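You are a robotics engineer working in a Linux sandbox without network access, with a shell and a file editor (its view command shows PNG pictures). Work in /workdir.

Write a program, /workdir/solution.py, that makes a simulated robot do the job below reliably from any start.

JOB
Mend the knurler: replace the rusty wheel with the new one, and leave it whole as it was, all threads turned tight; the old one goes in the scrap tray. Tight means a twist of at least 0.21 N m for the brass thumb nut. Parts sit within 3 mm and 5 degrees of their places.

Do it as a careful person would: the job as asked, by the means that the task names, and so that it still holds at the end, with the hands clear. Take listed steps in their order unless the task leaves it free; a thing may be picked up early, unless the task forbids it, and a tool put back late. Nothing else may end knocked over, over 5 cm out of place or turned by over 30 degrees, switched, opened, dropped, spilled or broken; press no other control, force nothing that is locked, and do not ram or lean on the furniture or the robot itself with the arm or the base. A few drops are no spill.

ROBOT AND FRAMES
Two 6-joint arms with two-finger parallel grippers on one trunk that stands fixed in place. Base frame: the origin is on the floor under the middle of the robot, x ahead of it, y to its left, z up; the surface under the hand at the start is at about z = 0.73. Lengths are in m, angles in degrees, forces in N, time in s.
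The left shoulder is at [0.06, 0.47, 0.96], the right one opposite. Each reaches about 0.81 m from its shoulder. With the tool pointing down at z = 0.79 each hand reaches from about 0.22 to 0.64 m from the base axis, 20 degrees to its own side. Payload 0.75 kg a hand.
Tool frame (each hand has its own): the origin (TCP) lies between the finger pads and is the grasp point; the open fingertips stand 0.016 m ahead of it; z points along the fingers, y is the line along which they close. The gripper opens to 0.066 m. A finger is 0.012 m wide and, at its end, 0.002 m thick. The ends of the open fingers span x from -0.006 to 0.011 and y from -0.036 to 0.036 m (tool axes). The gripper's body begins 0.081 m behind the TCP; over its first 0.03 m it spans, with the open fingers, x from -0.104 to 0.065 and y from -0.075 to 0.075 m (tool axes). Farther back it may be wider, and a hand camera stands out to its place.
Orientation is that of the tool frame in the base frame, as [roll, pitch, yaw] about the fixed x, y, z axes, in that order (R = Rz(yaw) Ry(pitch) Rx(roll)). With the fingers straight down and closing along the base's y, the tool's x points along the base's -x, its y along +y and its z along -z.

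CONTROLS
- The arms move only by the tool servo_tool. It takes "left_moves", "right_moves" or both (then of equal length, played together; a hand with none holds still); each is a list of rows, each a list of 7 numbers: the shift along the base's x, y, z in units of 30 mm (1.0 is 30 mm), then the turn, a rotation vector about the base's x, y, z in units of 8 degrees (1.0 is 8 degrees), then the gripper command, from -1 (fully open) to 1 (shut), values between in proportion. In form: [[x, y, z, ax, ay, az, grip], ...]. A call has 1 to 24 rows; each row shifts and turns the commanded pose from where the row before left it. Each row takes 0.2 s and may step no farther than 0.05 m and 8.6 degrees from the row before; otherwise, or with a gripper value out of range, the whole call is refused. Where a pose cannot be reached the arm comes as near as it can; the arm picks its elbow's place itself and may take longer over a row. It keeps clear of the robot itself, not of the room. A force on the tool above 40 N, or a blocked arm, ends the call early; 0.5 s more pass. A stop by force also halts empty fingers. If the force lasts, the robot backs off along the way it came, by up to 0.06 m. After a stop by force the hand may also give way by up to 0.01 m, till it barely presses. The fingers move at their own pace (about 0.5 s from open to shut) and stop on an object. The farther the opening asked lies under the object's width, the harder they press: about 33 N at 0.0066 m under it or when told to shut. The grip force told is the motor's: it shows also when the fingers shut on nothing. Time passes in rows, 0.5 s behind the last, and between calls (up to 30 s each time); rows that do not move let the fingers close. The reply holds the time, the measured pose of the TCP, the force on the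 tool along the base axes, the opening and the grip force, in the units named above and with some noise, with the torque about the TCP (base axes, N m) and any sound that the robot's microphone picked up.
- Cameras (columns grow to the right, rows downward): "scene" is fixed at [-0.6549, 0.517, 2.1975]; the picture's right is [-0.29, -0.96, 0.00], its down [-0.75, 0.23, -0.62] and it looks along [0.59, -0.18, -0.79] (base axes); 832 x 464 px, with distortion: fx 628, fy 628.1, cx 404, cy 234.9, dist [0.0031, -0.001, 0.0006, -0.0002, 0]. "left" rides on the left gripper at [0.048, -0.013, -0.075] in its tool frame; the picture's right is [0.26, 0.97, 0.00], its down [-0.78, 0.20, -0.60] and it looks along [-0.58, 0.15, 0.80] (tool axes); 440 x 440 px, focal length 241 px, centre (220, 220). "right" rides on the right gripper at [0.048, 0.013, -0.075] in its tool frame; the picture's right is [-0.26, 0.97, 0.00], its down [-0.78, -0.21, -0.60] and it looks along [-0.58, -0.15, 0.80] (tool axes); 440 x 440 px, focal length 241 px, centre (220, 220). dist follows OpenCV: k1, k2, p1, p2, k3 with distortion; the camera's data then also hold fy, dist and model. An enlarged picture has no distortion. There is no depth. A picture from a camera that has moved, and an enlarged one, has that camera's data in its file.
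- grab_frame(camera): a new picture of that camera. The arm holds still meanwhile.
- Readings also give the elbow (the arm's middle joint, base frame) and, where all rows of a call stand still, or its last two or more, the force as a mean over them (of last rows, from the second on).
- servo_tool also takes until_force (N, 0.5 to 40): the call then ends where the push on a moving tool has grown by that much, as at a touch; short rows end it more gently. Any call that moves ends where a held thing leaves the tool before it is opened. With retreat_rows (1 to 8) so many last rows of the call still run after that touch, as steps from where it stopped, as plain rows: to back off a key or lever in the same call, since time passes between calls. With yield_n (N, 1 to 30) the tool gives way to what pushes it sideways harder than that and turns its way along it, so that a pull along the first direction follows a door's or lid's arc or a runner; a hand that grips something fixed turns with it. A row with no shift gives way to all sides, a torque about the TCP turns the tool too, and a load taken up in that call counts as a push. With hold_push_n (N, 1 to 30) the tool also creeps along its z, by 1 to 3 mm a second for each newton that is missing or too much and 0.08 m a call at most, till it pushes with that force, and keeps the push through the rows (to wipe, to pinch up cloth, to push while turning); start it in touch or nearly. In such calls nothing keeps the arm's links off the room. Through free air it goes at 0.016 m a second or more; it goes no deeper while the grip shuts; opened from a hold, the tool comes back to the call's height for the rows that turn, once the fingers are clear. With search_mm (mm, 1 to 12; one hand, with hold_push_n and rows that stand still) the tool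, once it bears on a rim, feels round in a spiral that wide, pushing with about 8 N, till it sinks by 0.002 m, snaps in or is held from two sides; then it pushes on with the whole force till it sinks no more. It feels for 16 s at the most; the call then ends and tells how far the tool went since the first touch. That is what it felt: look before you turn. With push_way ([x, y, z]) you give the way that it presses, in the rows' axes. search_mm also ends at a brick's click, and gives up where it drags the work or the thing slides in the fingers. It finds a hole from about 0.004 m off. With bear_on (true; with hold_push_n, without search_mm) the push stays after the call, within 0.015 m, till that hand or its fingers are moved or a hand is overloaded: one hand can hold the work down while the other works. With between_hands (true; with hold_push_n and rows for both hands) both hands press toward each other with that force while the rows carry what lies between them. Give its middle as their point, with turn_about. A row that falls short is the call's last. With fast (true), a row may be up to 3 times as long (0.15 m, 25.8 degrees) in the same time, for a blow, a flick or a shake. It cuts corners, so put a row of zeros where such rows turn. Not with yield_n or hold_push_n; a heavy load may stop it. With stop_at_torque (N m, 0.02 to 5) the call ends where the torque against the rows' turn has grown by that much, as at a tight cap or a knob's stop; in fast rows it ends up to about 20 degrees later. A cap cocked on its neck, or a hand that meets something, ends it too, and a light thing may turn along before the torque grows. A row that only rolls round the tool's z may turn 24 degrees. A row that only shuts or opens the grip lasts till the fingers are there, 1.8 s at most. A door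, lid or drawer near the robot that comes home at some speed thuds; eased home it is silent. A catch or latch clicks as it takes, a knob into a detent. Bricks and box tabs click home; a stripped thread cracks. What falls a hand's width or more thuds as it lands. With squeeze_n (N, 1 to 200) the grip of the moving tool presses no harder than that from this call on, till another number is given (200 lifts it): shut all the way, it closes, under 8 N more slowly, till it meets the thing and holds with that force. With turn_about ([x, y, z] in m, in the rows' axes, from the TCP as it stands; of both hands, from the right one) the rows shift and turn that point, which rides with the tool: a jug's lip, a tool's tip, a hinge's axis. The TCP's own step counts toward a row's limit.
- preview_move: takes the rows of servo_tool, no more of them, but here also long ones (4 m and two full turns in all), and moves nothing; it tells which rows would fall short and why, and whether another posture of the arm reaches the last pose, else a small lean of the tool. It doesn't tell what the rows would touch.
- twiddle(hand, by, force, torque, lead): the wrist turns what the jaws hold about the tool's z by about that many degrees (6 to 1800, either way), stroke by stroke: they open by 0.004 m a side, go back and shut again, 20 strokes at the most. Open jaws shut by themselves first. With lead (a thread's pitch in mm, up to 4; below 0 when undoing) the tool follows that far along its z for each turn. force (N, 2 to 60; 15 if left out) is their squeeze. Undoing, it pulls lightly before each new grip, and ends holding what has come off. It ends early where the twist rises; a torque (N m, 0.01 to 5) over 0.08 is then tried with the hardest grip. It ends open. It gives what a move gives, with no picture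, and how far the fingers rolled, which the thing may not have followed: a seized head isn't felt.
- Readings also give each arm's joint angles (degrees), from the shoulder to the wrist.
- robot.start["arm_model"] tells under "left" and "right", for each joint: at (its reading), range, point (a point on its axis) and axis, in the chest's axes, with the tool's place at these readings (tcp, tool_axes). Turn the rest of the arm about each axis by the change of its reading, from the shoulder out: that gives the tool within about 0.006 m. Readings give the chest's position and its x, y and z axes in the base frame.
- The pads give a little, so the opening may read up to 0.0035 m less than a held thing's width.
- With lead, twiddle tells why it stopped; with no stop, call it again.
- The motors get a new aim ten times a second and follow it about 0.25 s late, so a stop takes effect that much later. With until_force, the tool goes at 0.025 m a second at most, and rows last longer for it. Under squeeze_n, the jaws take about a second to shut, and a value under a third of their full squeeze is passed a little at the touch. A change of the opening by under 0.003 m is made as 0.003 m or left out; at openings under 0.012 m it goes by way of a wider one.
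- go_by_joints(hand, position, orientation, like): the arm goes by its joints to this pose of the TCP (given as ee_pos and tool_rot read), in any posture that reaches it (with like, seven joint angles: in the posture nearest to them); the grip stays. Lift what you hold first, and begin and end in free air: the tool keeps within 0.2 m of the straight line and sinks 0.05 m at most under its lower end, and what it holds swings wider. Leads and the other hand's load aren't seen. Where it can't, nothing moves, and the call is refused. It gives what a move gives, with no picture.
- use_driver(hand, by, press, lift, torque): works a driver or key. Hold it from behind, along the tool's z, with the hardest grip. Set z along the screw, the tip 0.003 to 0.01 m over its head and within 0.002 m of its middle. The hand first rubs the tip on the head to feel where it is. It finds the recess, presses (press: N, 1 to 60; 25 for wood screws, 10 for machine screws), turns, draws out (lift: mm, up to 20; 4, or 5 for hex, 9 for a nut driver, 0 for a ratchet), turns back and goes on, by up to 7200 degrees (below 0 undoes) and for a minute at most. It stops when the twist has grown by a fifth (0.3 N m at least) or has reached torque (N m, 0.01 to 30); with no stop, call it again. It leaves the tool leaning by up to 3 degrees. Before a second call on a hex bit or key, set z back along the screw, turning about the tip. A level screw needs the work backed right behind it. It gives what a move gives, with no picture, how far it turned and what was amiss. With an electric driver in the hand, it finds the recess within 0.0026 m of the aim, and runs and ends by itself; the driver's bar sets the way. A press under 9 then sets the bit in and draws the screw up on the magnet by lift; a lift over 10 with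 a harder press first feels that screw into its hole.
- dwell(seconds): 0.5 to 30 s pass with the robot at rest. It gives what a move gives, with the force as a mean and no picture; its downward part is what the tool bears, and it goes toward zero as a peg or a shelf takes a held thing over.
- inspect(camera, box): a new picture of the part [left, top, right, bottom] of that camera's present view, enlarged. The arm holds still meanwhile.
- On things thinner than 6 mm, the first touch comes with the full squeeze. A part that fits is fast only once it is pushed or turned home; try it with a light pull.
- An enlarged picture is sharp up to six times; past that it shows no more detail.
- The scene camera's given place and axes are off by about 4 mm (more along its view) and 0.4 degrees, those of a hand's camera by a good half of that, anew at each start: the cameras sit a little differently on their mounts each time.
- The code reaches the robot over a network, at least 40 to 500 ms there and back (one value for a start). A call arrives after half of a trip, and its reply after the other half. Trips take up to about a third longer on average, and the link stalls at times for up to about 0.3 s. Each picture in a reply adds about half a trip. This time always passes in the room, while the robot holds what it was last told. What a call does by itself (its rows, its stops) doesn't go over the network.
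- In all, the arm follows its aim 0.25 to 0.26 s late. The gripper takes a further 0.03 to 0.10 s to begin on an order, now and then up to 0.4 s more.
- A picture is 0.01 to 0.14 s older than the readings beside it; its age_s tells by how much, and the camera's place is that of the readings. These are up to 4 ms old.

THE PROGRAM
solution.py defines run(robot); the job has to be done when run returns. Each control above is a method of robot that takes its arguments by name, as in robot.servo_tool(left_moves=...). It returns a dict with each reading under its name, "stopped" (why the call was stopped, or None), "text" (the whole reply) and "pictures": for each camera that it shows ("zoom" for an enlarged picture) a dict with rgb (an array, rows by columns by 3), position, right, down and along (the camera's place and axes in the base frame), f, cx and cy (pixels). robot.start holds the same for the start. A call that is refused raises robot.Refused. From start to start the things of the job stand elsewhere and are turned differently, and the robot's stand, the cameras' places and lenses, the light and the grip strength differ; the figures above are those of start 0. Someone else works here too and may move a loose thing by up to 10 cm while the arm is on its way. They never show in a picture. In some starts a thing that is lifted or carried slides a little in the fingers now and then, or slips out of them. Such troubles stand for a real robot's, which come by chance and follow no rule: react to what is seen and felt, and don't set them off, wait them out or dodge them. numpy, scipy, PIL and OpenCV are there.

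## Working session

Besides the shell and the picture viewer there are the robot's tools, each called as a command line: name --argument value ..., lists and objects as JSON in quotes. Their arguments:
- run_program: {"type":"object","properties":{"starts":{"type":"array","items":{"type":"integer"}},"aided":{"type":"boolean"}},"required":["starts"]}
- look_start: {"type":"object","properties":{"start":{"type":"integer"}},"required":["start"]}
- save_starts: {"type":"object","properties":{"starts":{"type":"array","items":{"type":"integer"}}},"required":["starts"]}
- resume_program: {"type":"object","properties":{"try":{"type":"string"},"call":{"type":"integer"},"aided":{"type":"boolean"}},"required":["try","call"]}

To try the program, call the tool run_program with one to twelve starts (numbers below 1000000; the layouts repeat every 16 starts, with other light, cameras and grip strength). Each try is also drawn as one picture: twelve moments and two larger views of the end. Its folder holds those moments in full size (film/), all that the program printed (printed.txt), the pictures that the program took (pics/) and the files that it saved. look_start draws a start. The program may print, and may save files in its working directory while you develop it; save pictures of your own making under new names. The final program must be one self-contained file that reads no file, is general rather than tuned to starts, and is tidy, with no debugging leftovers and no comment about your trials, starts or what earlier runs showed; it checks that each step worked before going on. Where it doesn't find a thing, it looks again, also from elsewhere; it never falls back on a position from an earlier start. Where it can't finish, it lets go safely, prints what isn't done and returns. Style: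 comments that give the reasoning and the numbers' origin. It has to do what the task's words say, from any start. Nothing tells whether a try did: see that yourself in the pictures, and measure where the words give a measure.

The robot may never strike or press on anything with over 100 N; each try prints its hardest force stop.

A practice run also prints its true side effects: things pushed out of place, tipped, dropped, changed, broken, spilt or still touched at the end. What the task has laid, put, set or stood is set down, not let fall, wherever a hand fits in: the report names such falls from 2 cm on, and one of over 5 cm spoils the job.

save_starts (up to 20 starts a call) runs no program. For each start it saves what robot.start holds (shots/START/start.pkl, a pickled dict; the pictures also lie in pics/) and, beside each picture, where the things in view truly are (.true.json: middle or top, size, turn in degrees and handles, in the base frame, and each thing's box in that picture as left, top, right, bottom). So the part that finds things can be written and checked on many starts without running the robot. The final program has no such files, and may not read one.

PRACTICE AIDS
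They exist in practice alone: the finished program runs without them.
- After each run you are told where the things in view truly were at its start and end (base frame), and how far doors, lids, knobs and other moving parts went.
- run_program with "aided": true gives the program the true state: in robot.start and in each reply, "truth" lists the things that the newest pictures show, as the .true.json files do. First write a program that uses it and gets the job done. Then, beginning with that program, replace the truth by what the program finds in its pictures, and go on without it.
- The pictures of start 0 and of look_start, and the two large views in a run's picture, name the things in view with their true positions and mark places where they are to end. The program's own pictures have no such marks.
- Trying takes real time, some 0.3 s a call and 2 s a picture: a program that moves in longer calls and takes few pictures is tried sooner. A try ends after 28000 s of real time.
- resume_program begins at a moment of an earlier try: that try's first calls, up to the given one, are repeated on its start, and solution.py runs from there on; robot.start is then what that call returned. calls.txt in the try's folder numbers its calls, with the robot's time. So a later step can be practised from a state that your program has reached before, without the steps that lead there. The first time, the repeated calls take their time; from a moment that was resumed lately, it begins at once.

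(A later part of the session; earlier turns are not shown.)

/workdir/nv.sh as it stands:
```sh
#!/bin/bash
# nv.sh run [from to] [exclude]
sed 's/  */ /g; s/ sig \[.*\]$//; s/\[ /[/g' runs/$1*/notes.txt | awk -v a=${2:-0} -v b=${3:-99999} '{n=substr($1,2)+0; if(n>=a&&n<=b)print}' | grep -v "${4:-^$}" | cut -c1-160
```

run_program --starts '[304,305,306,307,308,309,311,312,314,317,318,320]'

```text
start 304: the program ran to its end; ended at 544 s after 310 calls; force stops 0; side effects: none; picture: runs/040_start304/film.png
truly, at the start (base frame, m): new wheel middle [0.239, 0.137, 0.741], turned -37.0 degrees; yellow bridge middle [0.277, 0.256, 0.786], turned -45.0 degrees; brass thumb nut middle [0.236, 0.297, 0.799], turned -45.0 degrees; brass thumb nut middle [0.318, 0.215, 0.799], turned -45.0 degrees; rusty wheel middle [0.277, 0.256, 0.769], turned -45.0 degrees; scrap tray top [0.386, 0.087, 0.734], turned 129.0 degrees; scrap tray middle [0.386, 0.087, 0.745], turned -51.0 degrees; leaflet middle [0.439, 0.491, 0.863], turned -55.0 degrees; red plug middle [0.639, -0.009, 0.737], turned -135.0 degrees; blue plug middle [0.636, -0.063, 0.737], turned -135.0 degrees; sample box right lid wing middle [0.118, 0.669, 0.731], turned to 0.0 degrees (shut 90.0, open 0.0)
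truly, at the end (base frame, m): new wheel middle [0.277, 0.256, 0.769], turned -90.0 degrees; yellow bridge middle [0.277, 0.256, 0.786], turned -45.0 degrees; brass thumb nut middle [0.236, 0.297, 0.799], turned -97.0 degrees; brass thumb nut middle [0.318, 0.215, 0.799], turned -57.0 degrees; rusty wheel middle [0.392, 0.08, 0.745], turned -62.0 degrees; scrap tray top [0.387, 0.087, 0.734], turned 129.0 degrees; leaflet middle [0.439, 0.491, 0.863], turned -55.0 degrees; sample box right lid wing middle [0.118, 0.669, 0.731], turned to 0.0 degrees (shut 90.0, open 0.0); scrap tray middle [0.387, 0.087, 0.745], turned -51.0 degrees
truly, parts that move: sample box right lid wing turns from 90 (shut) to 0 (open) degrees: 0 at the start, 0 to 0 on the way, 0 at the end; sample box lid turns from 90 (shut) to 0 (open) degrees: 0 at the start, 0 to 0 on the way, 0 at the end; sample box lid flap turns from 90 (shut) to 0 (open) degrees: 0 at the start, 0 to 0 on the way, 0 at the end
Trying again: the left hand was stopped: stopped in row 8 (left hand): the held thing left the tool; the commanded pose is now the measured one

start 305: the program ran to its end; ended at 546 s after 297 calls; force stops 0; side effects: none; picture: runs/040_start305/film.png
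truly, at the start (base frame, m): new wheel middle [0.286, 0.094, 0.741], turned -63.0 degrees; yellow bridge middle [0.377, 0.035, 0.786], turned -90.0 degrees; brass thumb nut middle [0.377, 0.093, 0.799], turned -90.0 degrees; brass thumb nut middle [0.377, -0.023, 0.799], turned -90.0 degrees; rusty wheel middle [0.377, 0.035, 0.769], turned -90.0 degrees; scrap tray top [0.359, -0.128, 0.734], turned 77.0 degrees; scrap tray middle [0.359, -0.128, 0.745], turned -103.0 degrees; black lids middle [0.387, 0.34, 0.738], turned -90.0 degrees; stirrers middle [0.262, 0.34, 0.738], turned -6.0 degrees; leaflet middle [0.672, 0.069, 0.863], turned -71.0 degrees; sample box right side middle [0.358, 0.43, 0.731], turned to 0.0 degrees (shut 90.0, open 0.0); sample box right front ear middle [0.256, 0.43, 0.731], turned to -0.0 degrees (shut 90.0, open 0.0); sample box right back ear middle [0.458, 0.43, 0.731], turned to 0.0 degrees (shut 90.0, open 0.0); red plug middle [0.445, -0.408, 0.737], turned 180.0 degrees; blue plug middle [0.405, -0.444, 0.737], turned 180.0 degrees; yellow plug middle [0.525, -0.408, 0.737], turned 180.0 degrees
truly, at the end (base frame, m): new wheel middle [0.377, 0.035, 0.769], turned -45.0 degrees; yellow bridge middle [0.377, 0.035, 0.786], turned -90.0 degrees; brass thumb nut middle [0.377, 0.093, 0.799], turned -114.0 degrees; brass thumb nut middle [0.377, -0.023, 0.799], turned -54.0 degrees; rusty wheel middle [0.36, -0.128, 0.745], turned -15.0 degrees; scrap tray top [0.359, -0.128, 0.734], turned 77.0 degrees; stirrers middle [0.262, 0.34, 0.738], turned -6.0 degrees; sample box right front ear middle [0.256, 0.43, 0.731], turned to -0.0 degrees (shut 90.0, open 0.0); sample box right side middle [0.358, 0.43, 0.731], turned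 to 0.0 degrees (shut 90.0, open 0.0); black lids middle [0.387, 0.34, 0.738], turned -90.0 degrees; blue plug middle [0.405, -0.444, 0.737], turned 180.0 degrees; sample box front wall middle [0.258, 0.55, 0.731], turned to -0.0 degrees (shut 90.0, open 0.0); sample box wall top middle [0.231, 0.55, 0.731], turned to -0.0 degrees (shut 90.0, open 0.0); sample box inner wall middle [0.205, 0.55, 0.731], turned to 0.0 degrees (shut 90.0, open 0.0); red plug middle [0.445, -0.408, 0.737], turned 180.0 degrees; sample box middle [0.358, 0.55, 0.731], turned -90.0 degrees
truly, parts that move: sample box right side turns from 90 (shut) to 0 (open) degrees: 0 at the start, 0 to 0 on the way, 0 at the end; sample box right front ear turns from 90 (shut) to 0 (open) degrees: -0 at the start, -0 to -0 on the way, -0 at the end; sample box right back ear turns from 90 (shut) to 0 (open) degrees: 0 at the start, 0 to 0 on the way, 0 at the end; sample box front wall turns from 90 (shut) to 0 (open) degrees: -0 at the start, -0 to -0 on the way, -0 at the end; sample box wall top turns from 90 (shut) to 0 (open) degrees: -0 at the start, -0 to -0 on the way, -0 at the end; sample box inner wall turns from 90 (shut) to 0 (open) degrees: 0 at the start, 0 to 0 on the way, 0 at the end; sample box right lid wing turns from 90 (shut) to 0 (open) degrees: 0 at the start, 0 to 0 on the way, 0 at the end; sample box back wall turns from 90 (shut) to 0 (open) degrees: -0 at the start, -0 to -0 on the way, -0 at the end

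start 306: the program ran to its end; ended at 808 s after 430 calls; force stops 0; side effects: none; picture: runs/040_start306/film.png
truly, at the start (base frame, m): new wheel middle [0.418, 0.199, 0.741], turned 180.0 degrees; yellow bridge middle [0.427, 0.035, 0.786], turned -90.0 degrees; brass thumb nut middle [0.427, 0.093, 0.799], turned -90.0 degrees; brass thumb nut middle [0.427, -0.023, 0.799], turned -90.0 degrees; rusty wheel middle [0.427, 0.035, 0.769], turned -90.0 degrees; scrap tray top [0.348, -0.128, 0.734], turned -168.0 degrees; scrap tray middle [0.348, -0.128, 0.745], turned 12.0 degrees; stirrers middle [0.312, 0.34, 0.738], turned -6.0 degrees; black lids middle [0.437, 0.34, 0.738], turned -90.0 degrees; sample box right front ear middle [0.306, 0.43, 0.731], turned to -0.0 degrees (shut 90.0, open 0.0); sample box right side middle [0.408, 0.43, 0.731], turned to 0.0 degrees (shut 90.0, open 0.0); sample box right back ear middle [0.508, 0.43, 0.731], turned to 0.0 degrees (shut 90.0, open 0.0); leaflet middle [0.698, -0.007, 0.863], turned -94.0 degrees; sample box front wall middle [0.308, 0.55, 0.731], turned to -0.0 degrees (shut 90.0, open 0.0); sample box right lid wing middle [0.607, 0.44, 0.731], turned to 0.0 degrees (shut 90.0, open 0.0); sample box middle [0.408, 0.55, 0.731], turned -90.0 degrees
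truly, at the end (base frame, m): new wheel middle [0.427, 0.035, 0.769], turned 164.0 degrees; yellow bridge middle [0.427, 0.035, 0.786], turned -90.0 degrees; brass thumb nut middle [0.313, 0.408, 0.741], turned 2.0 degrees; brass thumb nut middle [0.427, -0.023, 0.799], turned -54.0 degrees; rusty wheel middle [0.352, -0.128, 0.745], turned -133.0 degrees; scrap tray top [0.348, -0.128, 0.734], turned -168.0 degrees; stirrers middle [0.312, 0.34, 0.738], turned -6.0 degrees; sample box right front ear middle [0.306, 0.432, 0.732], turned to 0.0 degrees (shut 90.0, open 0.0); sample box right side middle [0.408, 0.431, 0.732], turned to -0.2 degrees (shut 90.0, open 0.0); sample box wall top middle [0.282, 0.552, 0.732], turned to 0.0 degrees (shut 90.0, open 0.0); sample box inner wall middle [0.255, 0.552, 0.732], turned to 0.0 degrees (shut 90.0, open 0.0); sample box front wall middle [0.308, 0.552, 0.732], turned to 0.0 degrees (shut 90.0, open 0.0); black lids middle [0.437, 0.34, 0.738], turned -90.0 degrees; blue plug middle [0.455, -0.444, 0.737], turned 180.0 degrees; sample box middle [0.409, 0.551, 0.732], turned -90.0 degrees; red plug middle [0.495, -0.408, 0.737], turned 180.0 degrees
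truly, parts that move: sample box right front ear turns from 90 (shut) to 0 (open) degrees: -0 at the start, -0 to -0 on the way, 0 at the end; sample box right side turns from 90 (shut) to 0 (open) degrees: 0 at the start, -0.2 to 0 on the way, -0.2 at the end; sample box right back ear turns from 90 (shut) to 0 (open) degrees: 0 at the start, 0 to 0 on the way, -0 at the end; sample box front wall turns from 90 (shut) to 0 (open) degrees: -0 at the start, -0 to -0 on the way, 0 at the end; sample box right lid wing turns from 90 (shut) to 0 (open) degrees: 0 at the start, 0 to 0 on the way, 0 at the end; sample box inner wall turns from 90 (shut) to 0 (open) degrees: 0 at the start, 0 to 0 on the way, 0 at the end; sample box wall top turns from 90 (shut) to 0 (open) degrees: -0 at the start, -0 to -0 on the way, 0 at the end; sample box back wall turns from 90 (shut) to 0 (open) degrees: -0 at the start, -0.1 to -0 on the way, -0.1 at the end
Trying again: the left hand was stopped: stopped in row 11 (left hand): the held thing left the tool; the commanded pose is now the measured one
Trying again: the left hand was stopped: stopped in row 5 (left hand): the held thing left the tool; the commanded pose is now the measured one
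Trying again: the hands did not find each other
Trying again: the hands did not find each other
Trying again: the hands did not find each other
Trying again: the hands did not find each other
Trying again: the hands did not find each other
Trying again: the hands did not find each other
Stopped: too much went wrong with a thumb nut. Not done: screw on the second thumb nut.

start 307: the program ran to its end; ended at 600 s after 346 calls; force stops 0; side effects: none; picture: runs/040_start307/film.png
truly, at the start (base frame, m): bronze bush middle [0.377, -0.065, 0.751], turned -90.0 degrees; new wheel middle [0.357, 0.152, 0.741], turned -170.0 degrees; yellow bridge middle [0.377, -0.065, 0.786], turned -90.0 degrees; brass thumb nut middle [0.377, -0.007, 0.799], turned -90.0 degrees; brass thumb nut middle [0.377, -0.123, 0.799], turned -90.0 degrees; rusty wheel middle [0.377, -0.065, 0.769], turned -90.0 degrees; scrap tray top [0.378, -0.241, 0.734], turned 76.0 degrees; scrap tray middle [0.378, -0.241, 0.745], turned -104.0 degrees; stirrers middle [0.262, 0.24, 0.738], turned -6.0 degrees; red plug middle [0.445, -0.508, 0.737], turned 180.0 degrees; black lids middle [0.387, 0.24, 0.738], turned -90.0 degrees; leaflet middle [0.628, -0.066, 0.863], turned -87.0 degrees; blue plug middle [0.405, -0.544, 0.737], turned 180.0 degrees; yellow plug middle [0.525, -0.508, 0.737], turned 180.0 degrees; black plug middle [0.485, -0.544, 0.737], turned 180.0 degrees; sample box right front ear middle [0.256, 0.33, 0.731], turned to -0.0 degrees (shut 90.0, open 0.0)
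truly, at the end (base frame, m): bronze bush middle [0.377, -0.065, 0.751], turned -90.0 degrees; new wheel middle [0.377, -0.065, 0.769], turned 173.0 degrees; yellow bridge middle [0.377, -0.065, 0.786], turned -90.0 degrees; brass thumb nut middle [0.377, -0.007, 0.799], turned 61.0 degrees; brass thumb nut middle [0.377, -0.123, 0.799], turned -116.0 degrees; rusty wheel middle [0.374, -0.242, 0.745], turned -75.0 degrees; scrap tray top [0.378, -0.241, 0.734], turned 76.0 degrees; sample box middle [0.358, 0.45, 0.731], turned -90.0 degrees; sample box right side middle [0.358, 0.33, 0.731], turned to 0.0 degrees (shut 90.0, open 0.0); stirrers middle [0.262, 0.24, 0.738], turned -6.0 degrees; scrap tray middle [0.378, -0.241, 0.745], turned -104.0 degrees; sample box back wall middle [0.459, 0.45, 0.731], turned to -0.0 degrees (shut 90.0, open 0.0); blue plug middle [0.405, -0.544, 0.737], turned 180.0 degrees; black lids middle [0.387, 0.24, 0.738], turned -90.0 degrees; red plug middle [0.445, -0.508, 0.737], turned 180.0 degrees; sample box right back ear middle [0.458, 0.33, 0.731], turned to 0.0 degrees (shut 90.0, open 0.0)
truly, parts that move: sample box right front ear turns from 90 (shut) to 0 (open) degrees: -0 at the start, -0 to -0 on the way, -0 at the end; sample box front wall turns from 90 (shut) to 0 (open) degrees: -0 at the start, -0 to -0 on the way, -0 at the end; sample box wall top turns from 90 (shut) to 0 (open) degrees: -0 at the start, -0 to -0 on the way, -0 at the end; sample box inner wall turns from 90 (shut) to 0 (open) degrees: 0 at the start, 0 to 0 on the way, 0 at the end; sample box right side turns from 90 (shut) to 0 (open) degrees: 0 at the start, 0 to 0 on the way, 0 at the end; sample box left side turns from 90 (shut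) to 0 (open) degrees: 0 at the start, 0 to 0 on the way, 0 at the end; sample box back wall turns from 90 (shut) to 0 (open) degrees: -0 at the start, -0 to -0 on the way, -0 at the end; sample box right back ear turns from 90 (shut) to 0 (open) degrees: 0 at the start, 0 to 0 on the way, 0 at the end
Trying again: the right hand was stopped: stopped in row 6 (right hand): the held thing left the tool; the commanded pose is now the measured one
Trying again: the right hand was stopped: stopped in row 8 (right hand): the held thing left the tool; the commanded pose is now the measured one

start 308: the program ran to its end; ended at 764 s after 374 calls; force stops 0; side effects: none; picture: runs/040_start308/film.png
truly, at the start (base frame, m): new wheel middle [0.367, 0.175, 0.741], turned -91.0 degrees; yellow bridge middle [0.377, -0.015, 0.786], turned -90.0 degrees; brass thumb nut middle [0.377, 0.043, 0.799], turned -90.0 degrees; brass thumb nut middle [0.377, -0.073, 0.799], turned -90.0 degrees; rusty wheel middle [0.377, -0.015, 0.769], turned -90.0 degrees; scrap tray top [0.338, -0.191, 0.734], turned 60.0 degrees; scrap tray middle [0.338, -0.191, 0.745], turned -120.0 degrees; stirrers middle [0.262, 0.29, 0.738], turned -6.0 degrees; leaflet middle [0.625, 0.0, 0.863], turned -94.0 degrees; black lids middle [0.387, 0.29, 0.738], turned -90.0 degrees; sample box right front ear middle [0.256, 0.38, 0.731], turned to -0.0 degrees (shut 90.0, open 0.0); sample box right side middle [0.358, 0.38, 0.731], turned to 0.0 degrees (shut 90.0, open 0.0)
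truly, at the end (base frame, m): new wheel middle [0.377, -0.015, 0.769], turned -123.0 degrees; yellow bridge middle [0.377, -0.015, 0.786], turned -90.0 degrees; brass thumb nut middle [0.377, 0.043, 0.799], turned -107.0 degrees; brass thumb nut middle [0.377, -0.073, 0.799], turned -67.0 degrees; rusty wheel middle [0.342, -0.196, 0.745], turned -93.0 degrees; scrap tray top [0.338, -0.191, 0.734], turned 60.0 degrees; sample box right front ear middle [0.256, 0.38, 0.731], turned to -0.0 degrees (shut 90.0, open 0.0); stirrers middle [0.262, 0.29, 0.738], turned -6.0 degrees; sample box right side middle [0.358, 0.38, 0.731], turned to 0.0 degrees (shut 90.0, open 0.0); sample box front wall middle [0.258, 0.5, 0.731], turned to -0.0 degrees (shut 90.0, open 0.0); sample box wall top middle [0.231, 0.5, 0.731], turned to -0.0 degrees (shut 90.0, open 0.0); sample box inner wall middle [0.205, 0.5, 0.731], turned to 0.0 degrees (shut 90.0, open 0.0); sample box middle [0.358, 0.5, 0.731], turned -90.0 degrees; black lids middle [0.387, 0.29, 0.738], turned -90.0 degrees; blue plug middle [0.405, -0.494, 0.737], turned 180.0 degrees; red plug middle [0.445, -0.458, 0.737], turned 180.0 degrees
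truly, parts that move: sample box right front ear turns from 90 (shut) to 0 (open) degrees: -0 at the start, -0 to -0 on the way, -0 at the end; sample box right side turns from 90 (shut) to 0 (open) degrees: 0 at the start, 0 to 0 on the way, 0 at the end; sample box front wall turns from 90 (shut) to 0 (open) degrees: -0 at the start, -0 to -0 on the way, -0 at the end; sample box wall top turns from 90 (shut) to 0 (open) degrees: -0 at the start, -0 to -0 on the way, -0 at the end; sample box inner wall turns from 90 (shut) to 0 (open) degrees: 0 at the start, 0 to 0 on the way, 0 at the end; sample box right back ear turns from 90 (shut) to 0 (open) degrees: 0 at the start, 0 to 0 on the way, 0 at the end; sample box right lid wing turns from 90 (shut) to 0 (open) degrees: 0 at the start, 0 to 0 on the way, 0 at the end; sample box back wall turns from 90 (shut) to 0 (open) degrees: -0 at the start, -0 to -0 on the way, -0 at the end
Trying again: the new wheel no longer lies as it did
Trying again: a thumb nut did not catch its thread

start 309: the program ran to its end; ended at 686 s after 334 calls; force stops 0; side effects: none; picture: runs/040_start309/film.png
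truly, at the start (base frame, m): new wheel middle [0.383, 0.004, 0.741], turned -108.0 degrees; yellow bridge middle [0.419, 0.115, 0.786], turned -45.0 degrees; brass thumb nut middle [0.378, 0.156, 0.799], turned -45.0 degrees; brass thumb nut middle [0.46, 0.074, 0.799], turned -45.0 degrees; rusty wheel middle [0.419, 0.115, 0.769], turned -45.0 degrees; scrap tray top [0.546, -0.032, 0.734], turned 126.0 degrees; scrap tray middle [0.546, -0.032, 0.745], turned -54.0 degrees; black lids middle [0.21, 0.337, 0.738], turned -45.0 degrees; leaflet middle [0.628, 0.3, 0.863], turned -49.0 degrees; sample box right side middle [0.126, 0.381, 0.731], turned to 0.0 degrees (shut 90.0, open 0.0); sample box right back ear middle [0.197, 0.451, 0.731], turned to 0.0 degrees (shut 90.0, open 0.0); sample box right lid wing middle [0.259, 0.528, 0.731], turned to 0.0 degrees (shut 90.0, open 0.0); red plug middle [0.78, -0.15, 0.737], turned -135.0 degrees
truly, at the end (base frame, m): new wheel middle [0.418, 0.115, 0.769], turned -95.0 degrees; yellow bridge middle [0.419, 0.114, 0.786], turned -45.0 degrees; brass thumb nut middle [0.378, 0.156, 0.799], turned -37.0 degrees; brass thumb nut middle [0.46, 0.074, 0.799], turned -40.0 degrees; rusty wheel middle [0.557, -0.03, 0.745], turned -152.0 degrees; scrap tray top [0.546, -0.032, 0.734], turned 126.0 degrees; black lids middle [0.21, 0.337, 0.738], turned -45.0 degrees; sample box right back ear middle [0.197, 0.451, 0.731], turned to 0.0 degrees (shut 90.0, open 0.0); sample box right lid wing middle [0.259, 0.528, 0.731], turned to 0.0 degrees (shut 90.0, open 0.0); sample box right side middle [0.126, 0.381, 0.731], turned to 0.0 degrees (shut 90.0, open 0.0); sample box back wall middle [0.112, 0.536, 0.731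], turned to -0.0 degrees (shut 90.0, open 0.0); sample box lid middle [0.179, 0.604, 0.731], turned to 0.0 degrees (shut 90.0, open 0.0); leaflet middle [0.628, 0.3, 0.863], turned -49.0 degrees
truly, parts that move: sample box right side turns from 90 (shut) to 0 (open) degrees: 0 at the start, 0 to 0 on the way, 0 at the end; sample box right back ear turns from 90 (shut) to 0 (open) degrees: 0 at the start, 0 to 0 on the way, 0 at the end; sample box right lid wing turns from 90 (shut) to 0 (open) degrees: 0 at the start, 0 to 0 on the way, 0 at the end; sample box back wall turns from 90 (shut) to 0 (open) degrees: -0 at the start, -0 to -0 on the way, -0 at the end; sample box lid turns from 90 (shut) to 0 (open) degrees: 0 at the start, 0 to 0 on the way, 0 at the end

start 311: the program ran to its end; ended at 532 s after 299 calls; force stops 0; side effects: none; picture: runs/040_start311/film.png
truly, at the start (base frame, m): new wheel middle [0.324, -0.062, 0.741], turned 52.0 degrees; yellow bridge middle [0.477, -0.115, 0.786], turned -90.0 degrees; brass thumb nut middle [0.477, -0.057, 0.799], turned -90.0 degrees; brass thumb nut middle [0.477, -0.173, 0.799], turned -90.0 degrees; rusty wheel middle [0.477, -0.115, 0.769], turned -90.0 degrees; scrap tray top [0.482, -0.286, 0.734], turned 91.0 degrees; scrap tray middle [0.482, -0.286, 0.745], turned -89.0 degrees; stirrers middle [0.362, 0.19, 0.738], turned -6.0 degrees; red plug middle [0.545, -0.558, 0.737], turned 180.0 degrees; blue plug middle [0.505, -0.594, 0.737], turned 180.0 degrees; black lids middle [0.487, 0.19, 0.738], turned -90.0 degrees; sample box right front ear middle [0.356, 0.28, 0.731], turned to -0.0 degrees (shut 90.0, open 0.0); black plug middle [0.585, -0.594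, 0.737], turned 180.0 degrees; yellow plug middle [0.625, -0.558, 0.737], turned 180.0 degrees; sample box right side middle [0.458, 0.28, 0.731], turned to 0.0 degrees (shut 90.0, open 0.0)
truly, at the end (base frame, m): new wheel middle [0.477, -0.115, 0.769], turned 34.0 degrees; yellow bridge middle [0.477, -0.114, 0.786], turned -90.0 degrees; brass thumb nut middle [0.477, -0.057, 0.799], turned -42.0 degrees; brass thumb nut middle [0.477, -0.173, 0.799], turned -29.0 degrees; rusty wheel middle [0.483, -0.286, 0.745], turned -75.0 degrees; scrap tray top [0.483, -0.286, 0.734], turned 91.0 degrees; sample box inner wall middle [0.305, 0.4, 0.731], turned to 0.0 degrees (shut 90.0, open 0.0); sample box wall top middle [0.331, 0.4, 0.731], turned to -0.0 degrees (shut 90.0, open 0.0); sample box front wall middle [0.358, 0.4, 0.731], turned to -0.0 degrees (shut 90.0, open 0.0); sample box left front ear middle [0.356, 0.52, 0.731], turned to -0.0 degrees (shut 90.0, open 0.0); sample box right front ear middle [0.356, 0.28, 0.731], turned to -0.0 degrees (shut 90.0, open 0.0); sample box middle [0.458, 0.4, 0.731], turned -90.0 degrees; white lids middle [0.367, 0.61, 0.738], turned -90.0 degrees; sample box left side middle [0.458, 0.52, 0.731], turned to 0.0 degrees (shut 90.0, open 0.0); sample box right side middle [0.458, 0.28, 0.731], turned to 0.0 degrees (shut 90.0, open 0.0); stirrers middle [0.362, 0.19, 0.738], turned -6.0 degrees
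truly, parts that move: sample box right front ear turns from 90 (shut) to 0 (open) degrees: -0 at the start, -0 to -0 on the way, -0 at the end; sample box right side turns from 90 (shut) to 0 (open) degrees: 0 at the start, 0 to 0 on the way, 0 at the end; sample box inner wall turns from 90 (shut) to 0 (open) degrees: 0 at the start, 0 to 0 on the way, 0 at the end; sample box wall top turns from 90 (shut) to 0 (open) degrees: -0 at the start, -0 to -0 on the way, -0 at the end; sample box front wall turns from 90 (shut) to 0 (open) degrees: -0 at the start, -0 to -0 on the way, -0 at the end; sample box left front ear turns from 90 (shut) to 0 (open) degrees: -0 at the start, -0 to -0 on the way, -0 at the end; sample box left side turns from 90 (shut) to 0 (open) degrees: 0 at the start, 0 to 0 on the way, 0 at the end; sample box right back ear turns from 90 (shut) to 0 (open) degrees: 0 at the start, 0 to 0 on the way, 0 at the end

start 312: the program ran to its end; ended at 585 s after 310 calls; force stops 0; side effects: none; picture: runs/040_start312/film.png
truly, at the start (base frame, m): new wheel middle [0.267, 0.181, 0.741], turned -38.0 degrees; yellow bridge middle [0.377, 0.085, 0.786], turned -90.0 degrees; brass thumb nut middle [0.377, 0.143, 0.799], turned -90.0 degrees; brass thumb nut middle [0.377, 0.027, 0.799], turned -90.0 degrees; rusty wheel middle [0.377, 0.085, 0.769], turned -90.0 degrees; scrap tray top [0.32, -0.098, 0.734], turned 71.0 degrees; scrap tray middle [0.32, -0.098, 0.745], turned -109.0 degrees; black lids middle [0.387, 0.39, 0.738], turned -90.0 degrees; stirrers middle [0.262, 0.39, 0.738], turned -6.0 degrees; leaflet middle [0.618, 0.122, 0.863], turned -100.0 degrees; sample box right side middle [0.358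, 0.48, 0.731], turned to 0.0 degrees (shut 90.0, open 0.0); sample box right front ear middle [0.256, 0.48, 0.731], turned to -0.0 degrees (shut 90.0, open 0.0); sample box right back ear middle [0.458, 0.48, 0.731], turned to 0.0 degrees (shut 90.0, open 0.0); red plug middle [0.445, -0.358, 0.737], turned 180.0 degrees; blue plug middle [0.405, -0.394, 0.737], turned 180.0 degrees; yellow plug middle [0.525, -0.358, 0.737], turned 180.0 degrees
truly, at the end (base frame, m): new wheel middle [0.377, 0.085, 0.769], turned 10.0 degrees; yellow bridge middle [0.377, 0.085, 0.786], turned -90.0 degrees; brass thumb nut middle [0.377, 0.143, 0.799], turned -165.0 degrees; brass thumb nut middle [0.377, 0.027, 0.799], turned -133.0 degrees; rusty wheel middle [0.323, -0.095, 0.745], turned -77.0 degrees; scrap tray top [0.321, -0.097, 0.734], turned 71.0 degrees; stirrers middle [0.262, 0.39, 0.738], turned -6.0 degrees; sample box right front ear middle [0.256, 0.48, 0.731], turned to -0.0 degrees (shut 90.0, open 0.0); black lids middle [0.387, 0.39, 0.738], turned -90.0 degrees; blue plug middle [0.405, -0.394, 0.737], turned 180.0 degrees; sample box right side middle [0.358, 0.48, 0.731], turned to 0.0 degrees (shut 90.0, open 0.0); red plug middle [0.445, -0.358, 0.737], turned 180.0 degrees; sample box front wall middle [0.258, 0.6, 0.731], turned to -0.0 degrees (shut 90.0, open 0.0); black plug middle [0.485, -0.394, 0.737], turned 180.0 degrees; sample box wall top middle [0.231, 0.6, 0.731], turned to -0.0 degrees (shut 90.0, open 0.0); sample box right back ear middle [0.458, 0.48, 0.731], turned to 0.0 degrees (shut 90.0, open 0.0)
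truly, parts that move: sample box right side turns from 90 (shut) to 0 (open) degrees: 0 at the start, 0 to 0 on the way, 0 at the end; sample box right front ear turns from 90 (shut) to 0 (open) degrees: -0 at the start, -0 to -0 on the way, -0 at the end; sample box right back ear turns from 90 (shut) to 0 (open) degrees: 0 at the start, 0 to 0 on the way, 0 at the end; sample box front wall turns from 90 (shut) to 0 (open) degrees: -0 at the start, -0 to -0 on the way, -0 at the end; sample box wall top turns from 90 (shut) to 0 (open) degrees: -0 at the start, -0 to -0 on the way, -0 at the end; sample box inner wall turns from 90 (shut) to 0 (open) degrees: 0 at the start, 0 to 0 on the way, 0 at the end; sample box right lid wing turns from 90 (shut) to 0 (open) degrees: 0 at the start, 0 to 0 on the way, 0 at the end; sample box back wall turns from 90 (shut) to 0 (open) degrees: -0 at the start, -0 to -0 on the way, -0 at the end

start 314: the program ran to its end; ended at 686 s after 399 calls; force stops 0; side effects: none; picture: runs/040_start314/film.png
truly, at the start (base frame, m): new wheel middle [0.361, 0.036, 0.741], turned 169.0 degrees; yellow bridge middle [0.477, 0.085, 0.786], turned -90.0 degrees; brass thumb nut middle [0.477, 0.143, 0.799], turned -90.0 degrees; brass thumb nut middle [0.477, 0.027, 0.799], turned -90.0 degrees; rusty wheel middle [0.477, 0.085, 0.769], turned -90.0 degrees; scrap tray top [0.515, -0.063, 0.734], turned 107.0 degrees; stirrers middle [0.362, 0.39, 0.738], turned -6.0 degrees; scrap tray middle [0.515, -0.063, 0.745], turned -73.0 degrees; black lids middle [0.487, 0.39, 0.738], turned -90.0 degrees; sample box right front ear middle [0.356, 0.48, 0.731], turned to -0.0 degrees (shut 90.0, open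 0.0); sample box right side middle [0.458, 0.48, 0.731], turned to 0.0 degrees (shut 90.0, open 0.0); red plug middle [0.545, -0.358, 0.737], turned 180.0 degrees; leaflet middle [0.746, 0.066, 0.863], turned -98.0 degrees; sample box right back ear middle [0.558, 0.48, 0.731], turned to 0.0 degrees (shut 90.0, open 0.0)
truly, at the end (base frame, m): new wheel middle [0.477, 0.085, 0.769], turned -177.0 degrees; yellow bridge middle [0.477, 0.085, 0.786], turned -90.0 degrees; brass thumb nut middle [0.477, 0.143, 0.799], turned -134.0 degrees; brass thumb nut middle [0.477, 0.027, 0.799], turned -146.0 degrees; rusty wheel middle [0.514, -0.054, 0.745], turned -96.0 degrees; scrap tray top [0.515, -0.063, 0.734], turned 107.0 degrees; stirrers middle [0.362, 0.39, 0.738], turned -6.0 degrees; sample box right front ear middle [0.356, 0.48, 0.731], turned to -0.0 degrees (shut 90.0, open 0.0); sample box right side middle [0.458, 0.48, 0.731], turned to 0.0 degrees (shut 90.0, open 0.0); sample box inner wall middle [0.305, 0.6, 0.731], turned to 0.0 degrees (shut 90.0, open 0.0); black lids middle [0.487, 0.39, 0.738], turned -90.0 degrees; sample box wall top middle [0.331, 0.6, 0.731], turned to -0.0 degrees (shut 90.0, open 0.0); sample box front wall middle [0.358, 0.6, 0.731], turned to -0.0 degrees (shut 90.0, open 0.0); blue plug middle [0.505, -0.394, 0.737], turned 180.0 degrees; sample box middle [0.458, 0.6, 0.731], turned -90.0 degrees; red plug middle [0.545, -0.358, 0.737], turned 180.0 degrees
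truly, parts that move: sample box right front ear turns from 90 (shut) to 0 (open) degrees: -0 at the start, -0 to -0 on the way, -0 at the end; sample box right side turns from 90 (shut) to 0 (open) degrees: 0 at the start, 0 to 0 on the way, 0 at the end; sample box right back ear turns from 90 (shut) to 0 (open) degrees: 0 at the start, 0 to 0 on the way, 0 at the end; sample box inner wall turns from 90 (shut) to 0 (open) degrees: 0 at the start, 0 to 0 on the way, 0 at the end; sample box wall top turns from 90 (shut) to 0 (open) degrees: -0 at the start, -0 to -0 on the way, -0 at the end; sample box front wall turns from 90 (shut) to 0 (open) degrees: -0 at the start, -0 to -0 on the way, -0 at the end; sample box right lid wing turns from 90 (shut) to 0 (open) degrees: 0 at the start, 0 to 0 on the way, 0 at the end; sample box back wall turns from 90 (shut) to 0 (open) degrees: -0 at the start, -0 to -0 on the way, -0 at the end
Trying again: the left hand was stopped: stopped in row 4 (left hand): the held thing left the tool; the commanded pose is now the measured one

start 317: the program ran to its end; ended at 726 s after 325 calls; force stops 0; side effects: none; picture: runs/040_start317/film.png
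truly, at the start (base frame, m): new wheel middle [0.452, 0.098, 0.741], turned -112.0 degrees; yellow bridge middle [0.427, -0.065, 0.786], turned -90.0 degrees; brass thumb nut middle [0.427, -0.007, 0.799], turned -90.0 degrees; brass thumb nut middle [0.427, -0.123, 0.799], turned -90.0 degrees; rusty wheel middle [0.427, -0.065, 0.769], turned -90.0 degrees; scrap tray top [0.434, -0.211, 0.734], turned -88.0 degrees; scrap tray middle [0.434, -0.211, 0.745], turned 92.0 degrees; stirrers middle [0.312, 0.24, 0.738], turned -6.0 degrees; black lids middle [0.437, 0.24, 0.738], turned -90.0 degrees; sample box right front ear middle [0.306, 0.33, 0.731], turned to -0.0 degrees (shut 90.0, open 0.0); sample box right side middle [0.408, 0.33, 0.731], turned to 0.0 degrees (shut 90.0, open 0.0); leaflet middle [0.683, -0.046, 0.863], turned -86.0 degrees
truly, at the end (base frame, m): bronze bush middle [0.427, -0.065, 0.751], turned -90.0 degrees; new wheel middle [0.427, -0.065, 0.769], turned 157.0 degrees; yellow bridge middle [0.428, -0.064, 0.786], turned -90.0 degrees; brass thumb nut middle [0.427, -0.007, 0.799], turned -175.0 degrees; brass thumb nut middle [0.427, -0.123, 0.799], turned -2.0 degrees; rusty wheel middle [0.444, -0.204, 0.745], turned -45.0 degrees; scrap tray top [0.435, -0.211, 0.734], turned -88.0 degrees; sample box wall top middle [0.281, 0.45, 0.731], turned to -0.0 degrees (shut 90.0, open 0.0); sample box inner wall middle [0.255, 0.45, 0.731], turned to 0.0 degrees (shut 90.0, open 0.0); sample box front wall middle [0.308, 0.45, 0.731], turned to -0.0 degrees (shut 90.0, open 0.0); sample box right front ear middle [0.306, 0.33, 0.731], turned to -0.0 degrees (shut 90.0, open 0.0); sample box middle [0.408, 0.45, 0.731], turned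 -90.0 degrees; sample box right side middle [0.408, 0.33, 0.731], turned to 0.0 degrees (shut 90.0, open 0.0); stirrers middle [0.312, 0.24, 0.738], turned -6.0 degrees; sample box left front ear middle [0.306, 0.57, 0.731], turned to -0.0 degrees (shut 90.0, open 0.0); sample box left side middle [0.408, 0.57, 0.731], turned to 0.0 degrees (shut 90.0, open 0.0)
truly, parts that move: sample box right front ear turns from 90 (shut) to 0 (open) degrees: -0 at the start, -0 to -0 on the way, -0 at the end; sample box right side turns from 90 (shut) to 0 (open) degrees: 0 at the start, 0 to 0 on the way, 0 at the end; sample box wall top turns from 90 (shut) to 0 (open) degrees: -0 at the start, -0 to -0 on the way, -0 at the end; sample box inner wall turns from 90 (shut) to 0 (open) degrees: 0 at the start, 0 to 0 on the way, 0 at the end; sample box front wall turns from 90 (shut) to 0 (open) degrees: -0 at the start, -0 to -0 on the way, -0 at the end; sample box left front ear turns from 90 (shut) to 0 (open) degrees: -0 at the start, -0 to -0 on the way, -0 at the end; sample box left side turns from 90 (shut) to 0 (open) degrees: 0 at the start, 0 to 0 on the way, 0 at the end; sample box right back ear turns from 90 (shut) to 0 (open) degrees: 0 at the start, 0 to 0 on the way, 0 at the end
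Trying again: the new wheel no longer lies as it did

start 318: the program ran to its end; ended at 687 s after 337 calls; force stops 0; side effects: none; picture: runs/040_start318/film.png
truly, at the start (base frame, m): new wheel middle [0.5, 0.023, 0.741], turned -63.0 degrees; yellow bridge middle [0.427, 0.035, 0.786], turned -90.0 degrees; brass thumb nut middle [0.427, 0.093, 0.799], turned -90.0 degrees; brass thumb nut middle [0.427, -0.023, 0.799], turned -90.0 degrees; rusty wheel middle [0.427, 0.035, 0.769], turned -90.0 degrees; scrap tray top [0.43, -0.135, 0.734], turned 81.0 degrees; scrap tray middle [0.43, -0.135, 0.745], turned -99.0 degrees; stirrers middle [0.312, 0.34, 0.738], turned -6.0 degrees; leaflet middle [0.657, 0.022, 0.863], turned -94.0 degrees; black lids middle [0.437, 0.34, 0.738], turned -90.0 degrees; red plug middle [0.495, -0.408, 0.737], turned 180.0 degrees; blue plug middle [0.455, -0.444, 0.737], turned 180.0 degrees; yellow plug middle [0.575, -0.408, 0.737], turned 180.0 degrees; sample box right front ear middle [0.306, 0.43, 0.731], turned to -0.0 degrees (shut 90.0, open 0.0); black plug middle [0.535, -0.444, 0.737], turned 180.0 degrees; sample box right side middle [0.408, 0.43, 0.731], turned to 0.0 degrees (shut 90.0, open 0.0)
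truly, at the end (base frame, m): new wheel middle [0.427, 0.035, 0.769], turned -105.0 degrees; yellow bridge middle [0.427, 0.036, 0.786], turned -90.0 degrees; brass thumb nut middle [0.427, 0.093, 0.799], turned -119.0 degrees; brass thumb nut middle [0.427, -0.023, 0.799], turned -67.0 degrees; rusty wheel middle [0.428, -0.13, 0.745], turned -61.0 degrees; scrap tray top [0.43, -0.134, 0.734], turned 81.0 degrees; stirrers middle [0.312, 0.34, 0.738], turned -6.0 degrees; sample box right front ear middle [0.306, 0.43, 0.731], turned to -0.0 degrees (shut 90.0, open 0.0); sample box right side middle [0.408, 0.43, 0.731], turned to 0.0 degrees (shut 90.0, open 0.0); sample box inner wall middle [0.255, 0.55, 0.731], turned to 0.0 degrees (shut 90.0, open 0.0); sample box wall top middle [0.281, 0.55, 0.731], turned to -0.0 degrees (shut 90.0, open 0.0); sample box front wall middle [0.308, 0.55, 0.731], turned to -0.0 degrees (shut 90.0, open 0.0); black lids middle [0.437, 0.34, 0.738], turned -90.0 degrees; blue plug middle [0.455, -0.444, 0.737], turned 180.0 degrees; sample box middle [0.408, 0.55, 0.731], turned -90.0 degrees; red plug middle [0.495, -0.408, 0.737], turned 180.0 degrees
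truly, parts that move: sample box right front ear turns from 90 (shut) to 0 (open) degrees: -0 at the start, -0 to -0 on the way, -0 at the end; sample box right side turns from 90 (shut) to 0 (open) degrees: 0 at the start, 0 to 0 on the way, 0 at the end; sample box wall top turns from 90 (shut) to 0 (open) degrees: -0 at the start, -0 to -0 on the way, -0 at the end; sample box inner wall turns from 90 (shut) to 0 (open) degrees: 0 at the start, 0 to 0 on the way, 0 at the end; sample box front wall turns from 90 (shut) to 0 (open) degrees: -0 at the start, -0 to -0 on the way, -0 at the end; sample box right back ear turns from 90 (shut) to 0 (open) degrees: 0 at the start, 0 to 0 on the way, 0 at the end; sample box right lid wing turns from 90 (shut) to 0 (open) degrees: 0 at the start, 0 to 0 on the way, 0 at the end; sample box back wall turns from 90 (shut) to 0 (open) degrees: -0 at the start, -0 to -0 on the way, -0 at the end

start 320: the program ran to its end; ended at 602 s after 296 calls; force stops 0; side effects: none; picture: runs/040_start320/film.png
truly, at the start (base frame, m): new wheel middle [0.239, 0.137, 0.741], turned -37.0 degrees; yellow bridge middle [0.277, 0.256, 0.786], turned -45.0 degrees; brass thumb nut middle [0.236, 0.297, 0.799], turned -45.0 degrees; brass thumb nut middle [0.318, 0.215, 0.799], turned -45.0 degrees; rusty wheel middle [0.277, 0.256, 0.769], turned -45.0 degrees; scrap tray top [0.386, 0.087, 0.734], turned 129.0 degrees; leaflet middle [0.439, 0.491, 0.863], turned -55.0 degrees; scrap tray middle [0.386, 0.087, 0.745], turned -51.0 degrees; red plug middle [0.639, -0.009, 0.737], turned -135.0 degrees
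truly, at the end (base frame, m): new wheel middle [0.278, 0.256, 0.769], turned -83.0 degrees; yellow bridge middle [0.277, 0.256, 0.786], turned -44.0 degrees; brass thumb nut middle [0.236, 0.297, 0.799], turned -40.0 degrees; brass thumb nut middle [0.318, 0.215, 0.799], turned -56.0 degrees; rusty wheel middle [0.39, 0.087, 0.745], turned -59.0 degrees; scrap tray top [0.387, 0.087, 0.734], turned 129.0 degrees; leaflet middle [0.439, 0.491, 0.863], turned -55.0 degrees; scrap tray middle [0.387, 0.087, 0.745], turned -51.0 degrees
truly, parts that move: sample box lid flap turns from 90 (shut) to 0 (open) degrees: 0 at the start, 0 to 0 on the way, 0 at the end
```

```bash
cd /workdir; ./nv.sh 040_start306 270 440 "check a thumb nut [A-Za-z]* 0\.[0-2]\|^.[0-9]*. press\|stroke\|regrip" | cut -c1-150 | head -60; grep meet runs/040_start306/notes.txt | cut -d' ' -f1 | tr -d '[]' | tr '\n' ' '
```

```text
[270] check a thumb nut UpturnedNut 0.8064 65 [1.19 1.35 2.87 0.08 -0.37 -0. ]
[270] leg a thumb nut left 0.277 lean 0 True take -30 put [-60.26 -158.69 0. ] -90
[273] check a thumb nut UpturnedNut 0.921 72 [-10.54 -5.58 -0.77 -0.16 -0.03 -0.08]
[276] grip a thumb nut left 0.0289 [-0.51 0. 0.29 0. -0.51 0. ] 33.3
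[277] SETBACK the left hand was stopped: stopped in row 5 (left hand): the held thing left the tool; the commanded pose is now the measured one
[282] fix left True True 0.8189 400 err [-4.69 -4.15 -1.62 -4.38 3.29 -2.84]
[283] check a thumb nut UpturnedNut 0.8762 69 [0.83 -4.19 -43.22 -0.95 -0.94 -1.24]
[283] leg a thumb nut left 0.2425 lean 0 True take -30 put [-60.26 -158.69 0. ] -90
[286] check a thumb nut UpturnedNut 0.8457 67 [-5.55 -2.65 1.34 -0.14 -0.01 -0.15]
[290] grip a thumb nut left 0.0289 [0.73 0. -0.54 0. -0.85 0. ] 33
[291] lifted 0.0289 [0.44 -0.28 0.72 0.35 -0.22 -0.29] [-1.4, 1.1, -3.9]
[296] meet 0.025 0.1933 13 [-12.07 27.81 1.45 0.01 -0. 0. ] miss [-15.62 29.25 90.5 0.01 -0. 0. ]
[300] SETBACK the hands did not find each other
[300] leg a thumb nut left 0.01147 lean 0.8462 True take None put [-379.51 -113.1 0. ] -15
[303] held a thumb nut 0.5581 42 [-0.47 0.18 0.1 0.05 -1.08 0. ]
[305] down a thumb nut [-0.41 1.02 2.14 -0.15 0.16 -0.43]
[308] leg a thumb nut left 0.1882 lean 0 True take -15 put [-60.26 -158.69 0. ] -90
[310] check a thumb nut UpturnedNut 0.8068 64 [-1.69 0.07 1.51 -0.22 0.13 -0. ]
[314] grip a thumb nut left 0.0289 [3.2 -0. -1.19 0. 1.08 0. ] 32.7
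[315] lifted 0.0289 [-0.99 2.17 -0.08 0.43 0.74 -0.12] [-0.6, -0.8, -4.5]
[320] meet 0.025 0.1796 14 [-13.09 27.02 2.08 0.01 -0. 0. ] miss [-15.79 28.69 89.88 0.01 -0. 0. ]
[324] SETBACK the hands did not find each other
[324] leg a thumb nut left 0.006822 lean 1.079 True take None put [-369.51 -113.27 0. ] -15
[327] held a thumb nut 0.5738 43 [-2.62 0.14 -1.22 0.06 -0.55 -0. ]
[329] down a thumb nut [-0.91 -0.04 2.58 0.14 -0.2 -0.49]
[332] leg a thumb nut left 0.1825 lean 0 True take -15 put [-60.26 -158.69 0. ] -90
[334] check a thumb nut UpturnedNut 0.8604 68 [-0.84 1.09 1.47 9.27 -0.01 0.04]
[339] grip a thumb nut left 0.0289 [0.68 0. -0.39 0. 2.8 0. ] 33.1
[340] lifted 0.0289 [0.55 0.81 -0.38 -0.1 0.61 0.3 ] [-1.2, -0.6, -5.1]
[345] meet 0.025 0.1936 11 [-13.76 26.71 0.21 0.01 -0. -0. ] miss [-15.71 28.6 89.18 0.01 -0. -0. ]
[349] SETBACK the hands did not find each other
[349] leg a thumb nut left 0.007405 lean 2.797 True take None put [-369.51 -113.27 0. ] -15
[352] held a thumb nut 0.5536 39 [-1.39 -0.5 1.39 -0.21 0.85 0.01]
[354] down a thumb nut [0.67 -2.3 -0.03 -0.23 -0.21 -0.73]
[357] leg a thumb nut left 0.1844 lean 0 True take -15 put [-60.26 -158.69 0. ] -90
[359] check a thumb nut UpturnedNut 0.8688 70 [-1.47 3.84 1.27 9. -0.41 -0.17]
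[363] grip a thumb nut left 0.0289 [0.51 0. -0.49 0. 2.16 0. ] 32.6
[364] lifted 0.0289 [-0.56 0.34 -0.78 -0.39 0.49 -0.69] [-0.2, -0.3, -4.8]
[369] meet 0.025 0.1881 13 [-11.51 27.31 -5.21 0. 0. -0. ] miss [-12.92 29.38 83.56 0. 0. -0. ]
[373] SETBACK the hands did not find each other
[373] leg a thumb nut left 0.007243 lean 2.157 True take None put [-369.51 -113.27 0. ] -15
[376] held a thumb nut 0.7044 48 [-1.61 0.04 0.61 -0.04 0.24 0. ]
[378] down a thumb nut [-1.94 -0.07 1.23 -0.18 -0.16 -0.63]
[381] leg a thumb nut left 0.1829 lean 0 True take -15 put [-60.26 -158.69 0. ] -90
[383] check a thumb nut UpturnedNut 0.8684 69 [-1.6 1.86 1.41 8.58 0.34 -0.51]
[386] grip a thumb nut left 0.0289 [2.16 0. -0.43 0. 2.5 0. ] 33.5
[387] lifted 0.0289 [-2.31 1.84 -1.48 -0.12 0.32 -0.68] [-1.2, -0.8, -5.0]
[392] meet 0.025 0.2059 12 [-13.25 25.24 1.52 0. -0. -0. ] miss [-16.33 27.07 90.47 0. -0. -0. ]
[396] SETBACK the hands did not find each other
[396] leg a thumb nut left 0.007199 lean 2.5 True take None put [-369.51 -113.27 0. ] -15
[399] held a thumb nut 0.6843 47 [-2.33 0.07 2.24 0.01 2.42 -0. ]
[401] down a thumb nut [0.02 -1.16 0.87 -0.19 -0.28 -1. ]
[404] leg a thumb nut left 0.1834 lean 0 True take -15 put [-60.26 -158.69 0. ] -90
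[406] check a thumb nut UpturnedNut 0.8687 70 [-0.86 2.66 1.4 8.43 0.15 -0.16]
[410] grip a thumb nut left 0.0289 [0.24 0. -1.03 0. 2.01 0. ] 33.3
[411] lifted 0.0289 [-0.43 1.47 -0.28 0.41 -0.16 0.25] [-1.4, -0.6, -5.1]
[416] meet 0.025 0.2246 13 [-15.24 26.02 2.41 0. -0. 0. ] miss [-16.91 27.32 90.94 0. -0. 0. ]
[420] SETBACK the hands did not find each other
[420] GAVE UP too much went wrong with a thumb nut Traceback (most recent call last):
[420] leg a thumb nut left 0.007264 lean 2.009 True take None put [-369.51 -113.27 0. ] -15
296 320 345 369 392 416 
```

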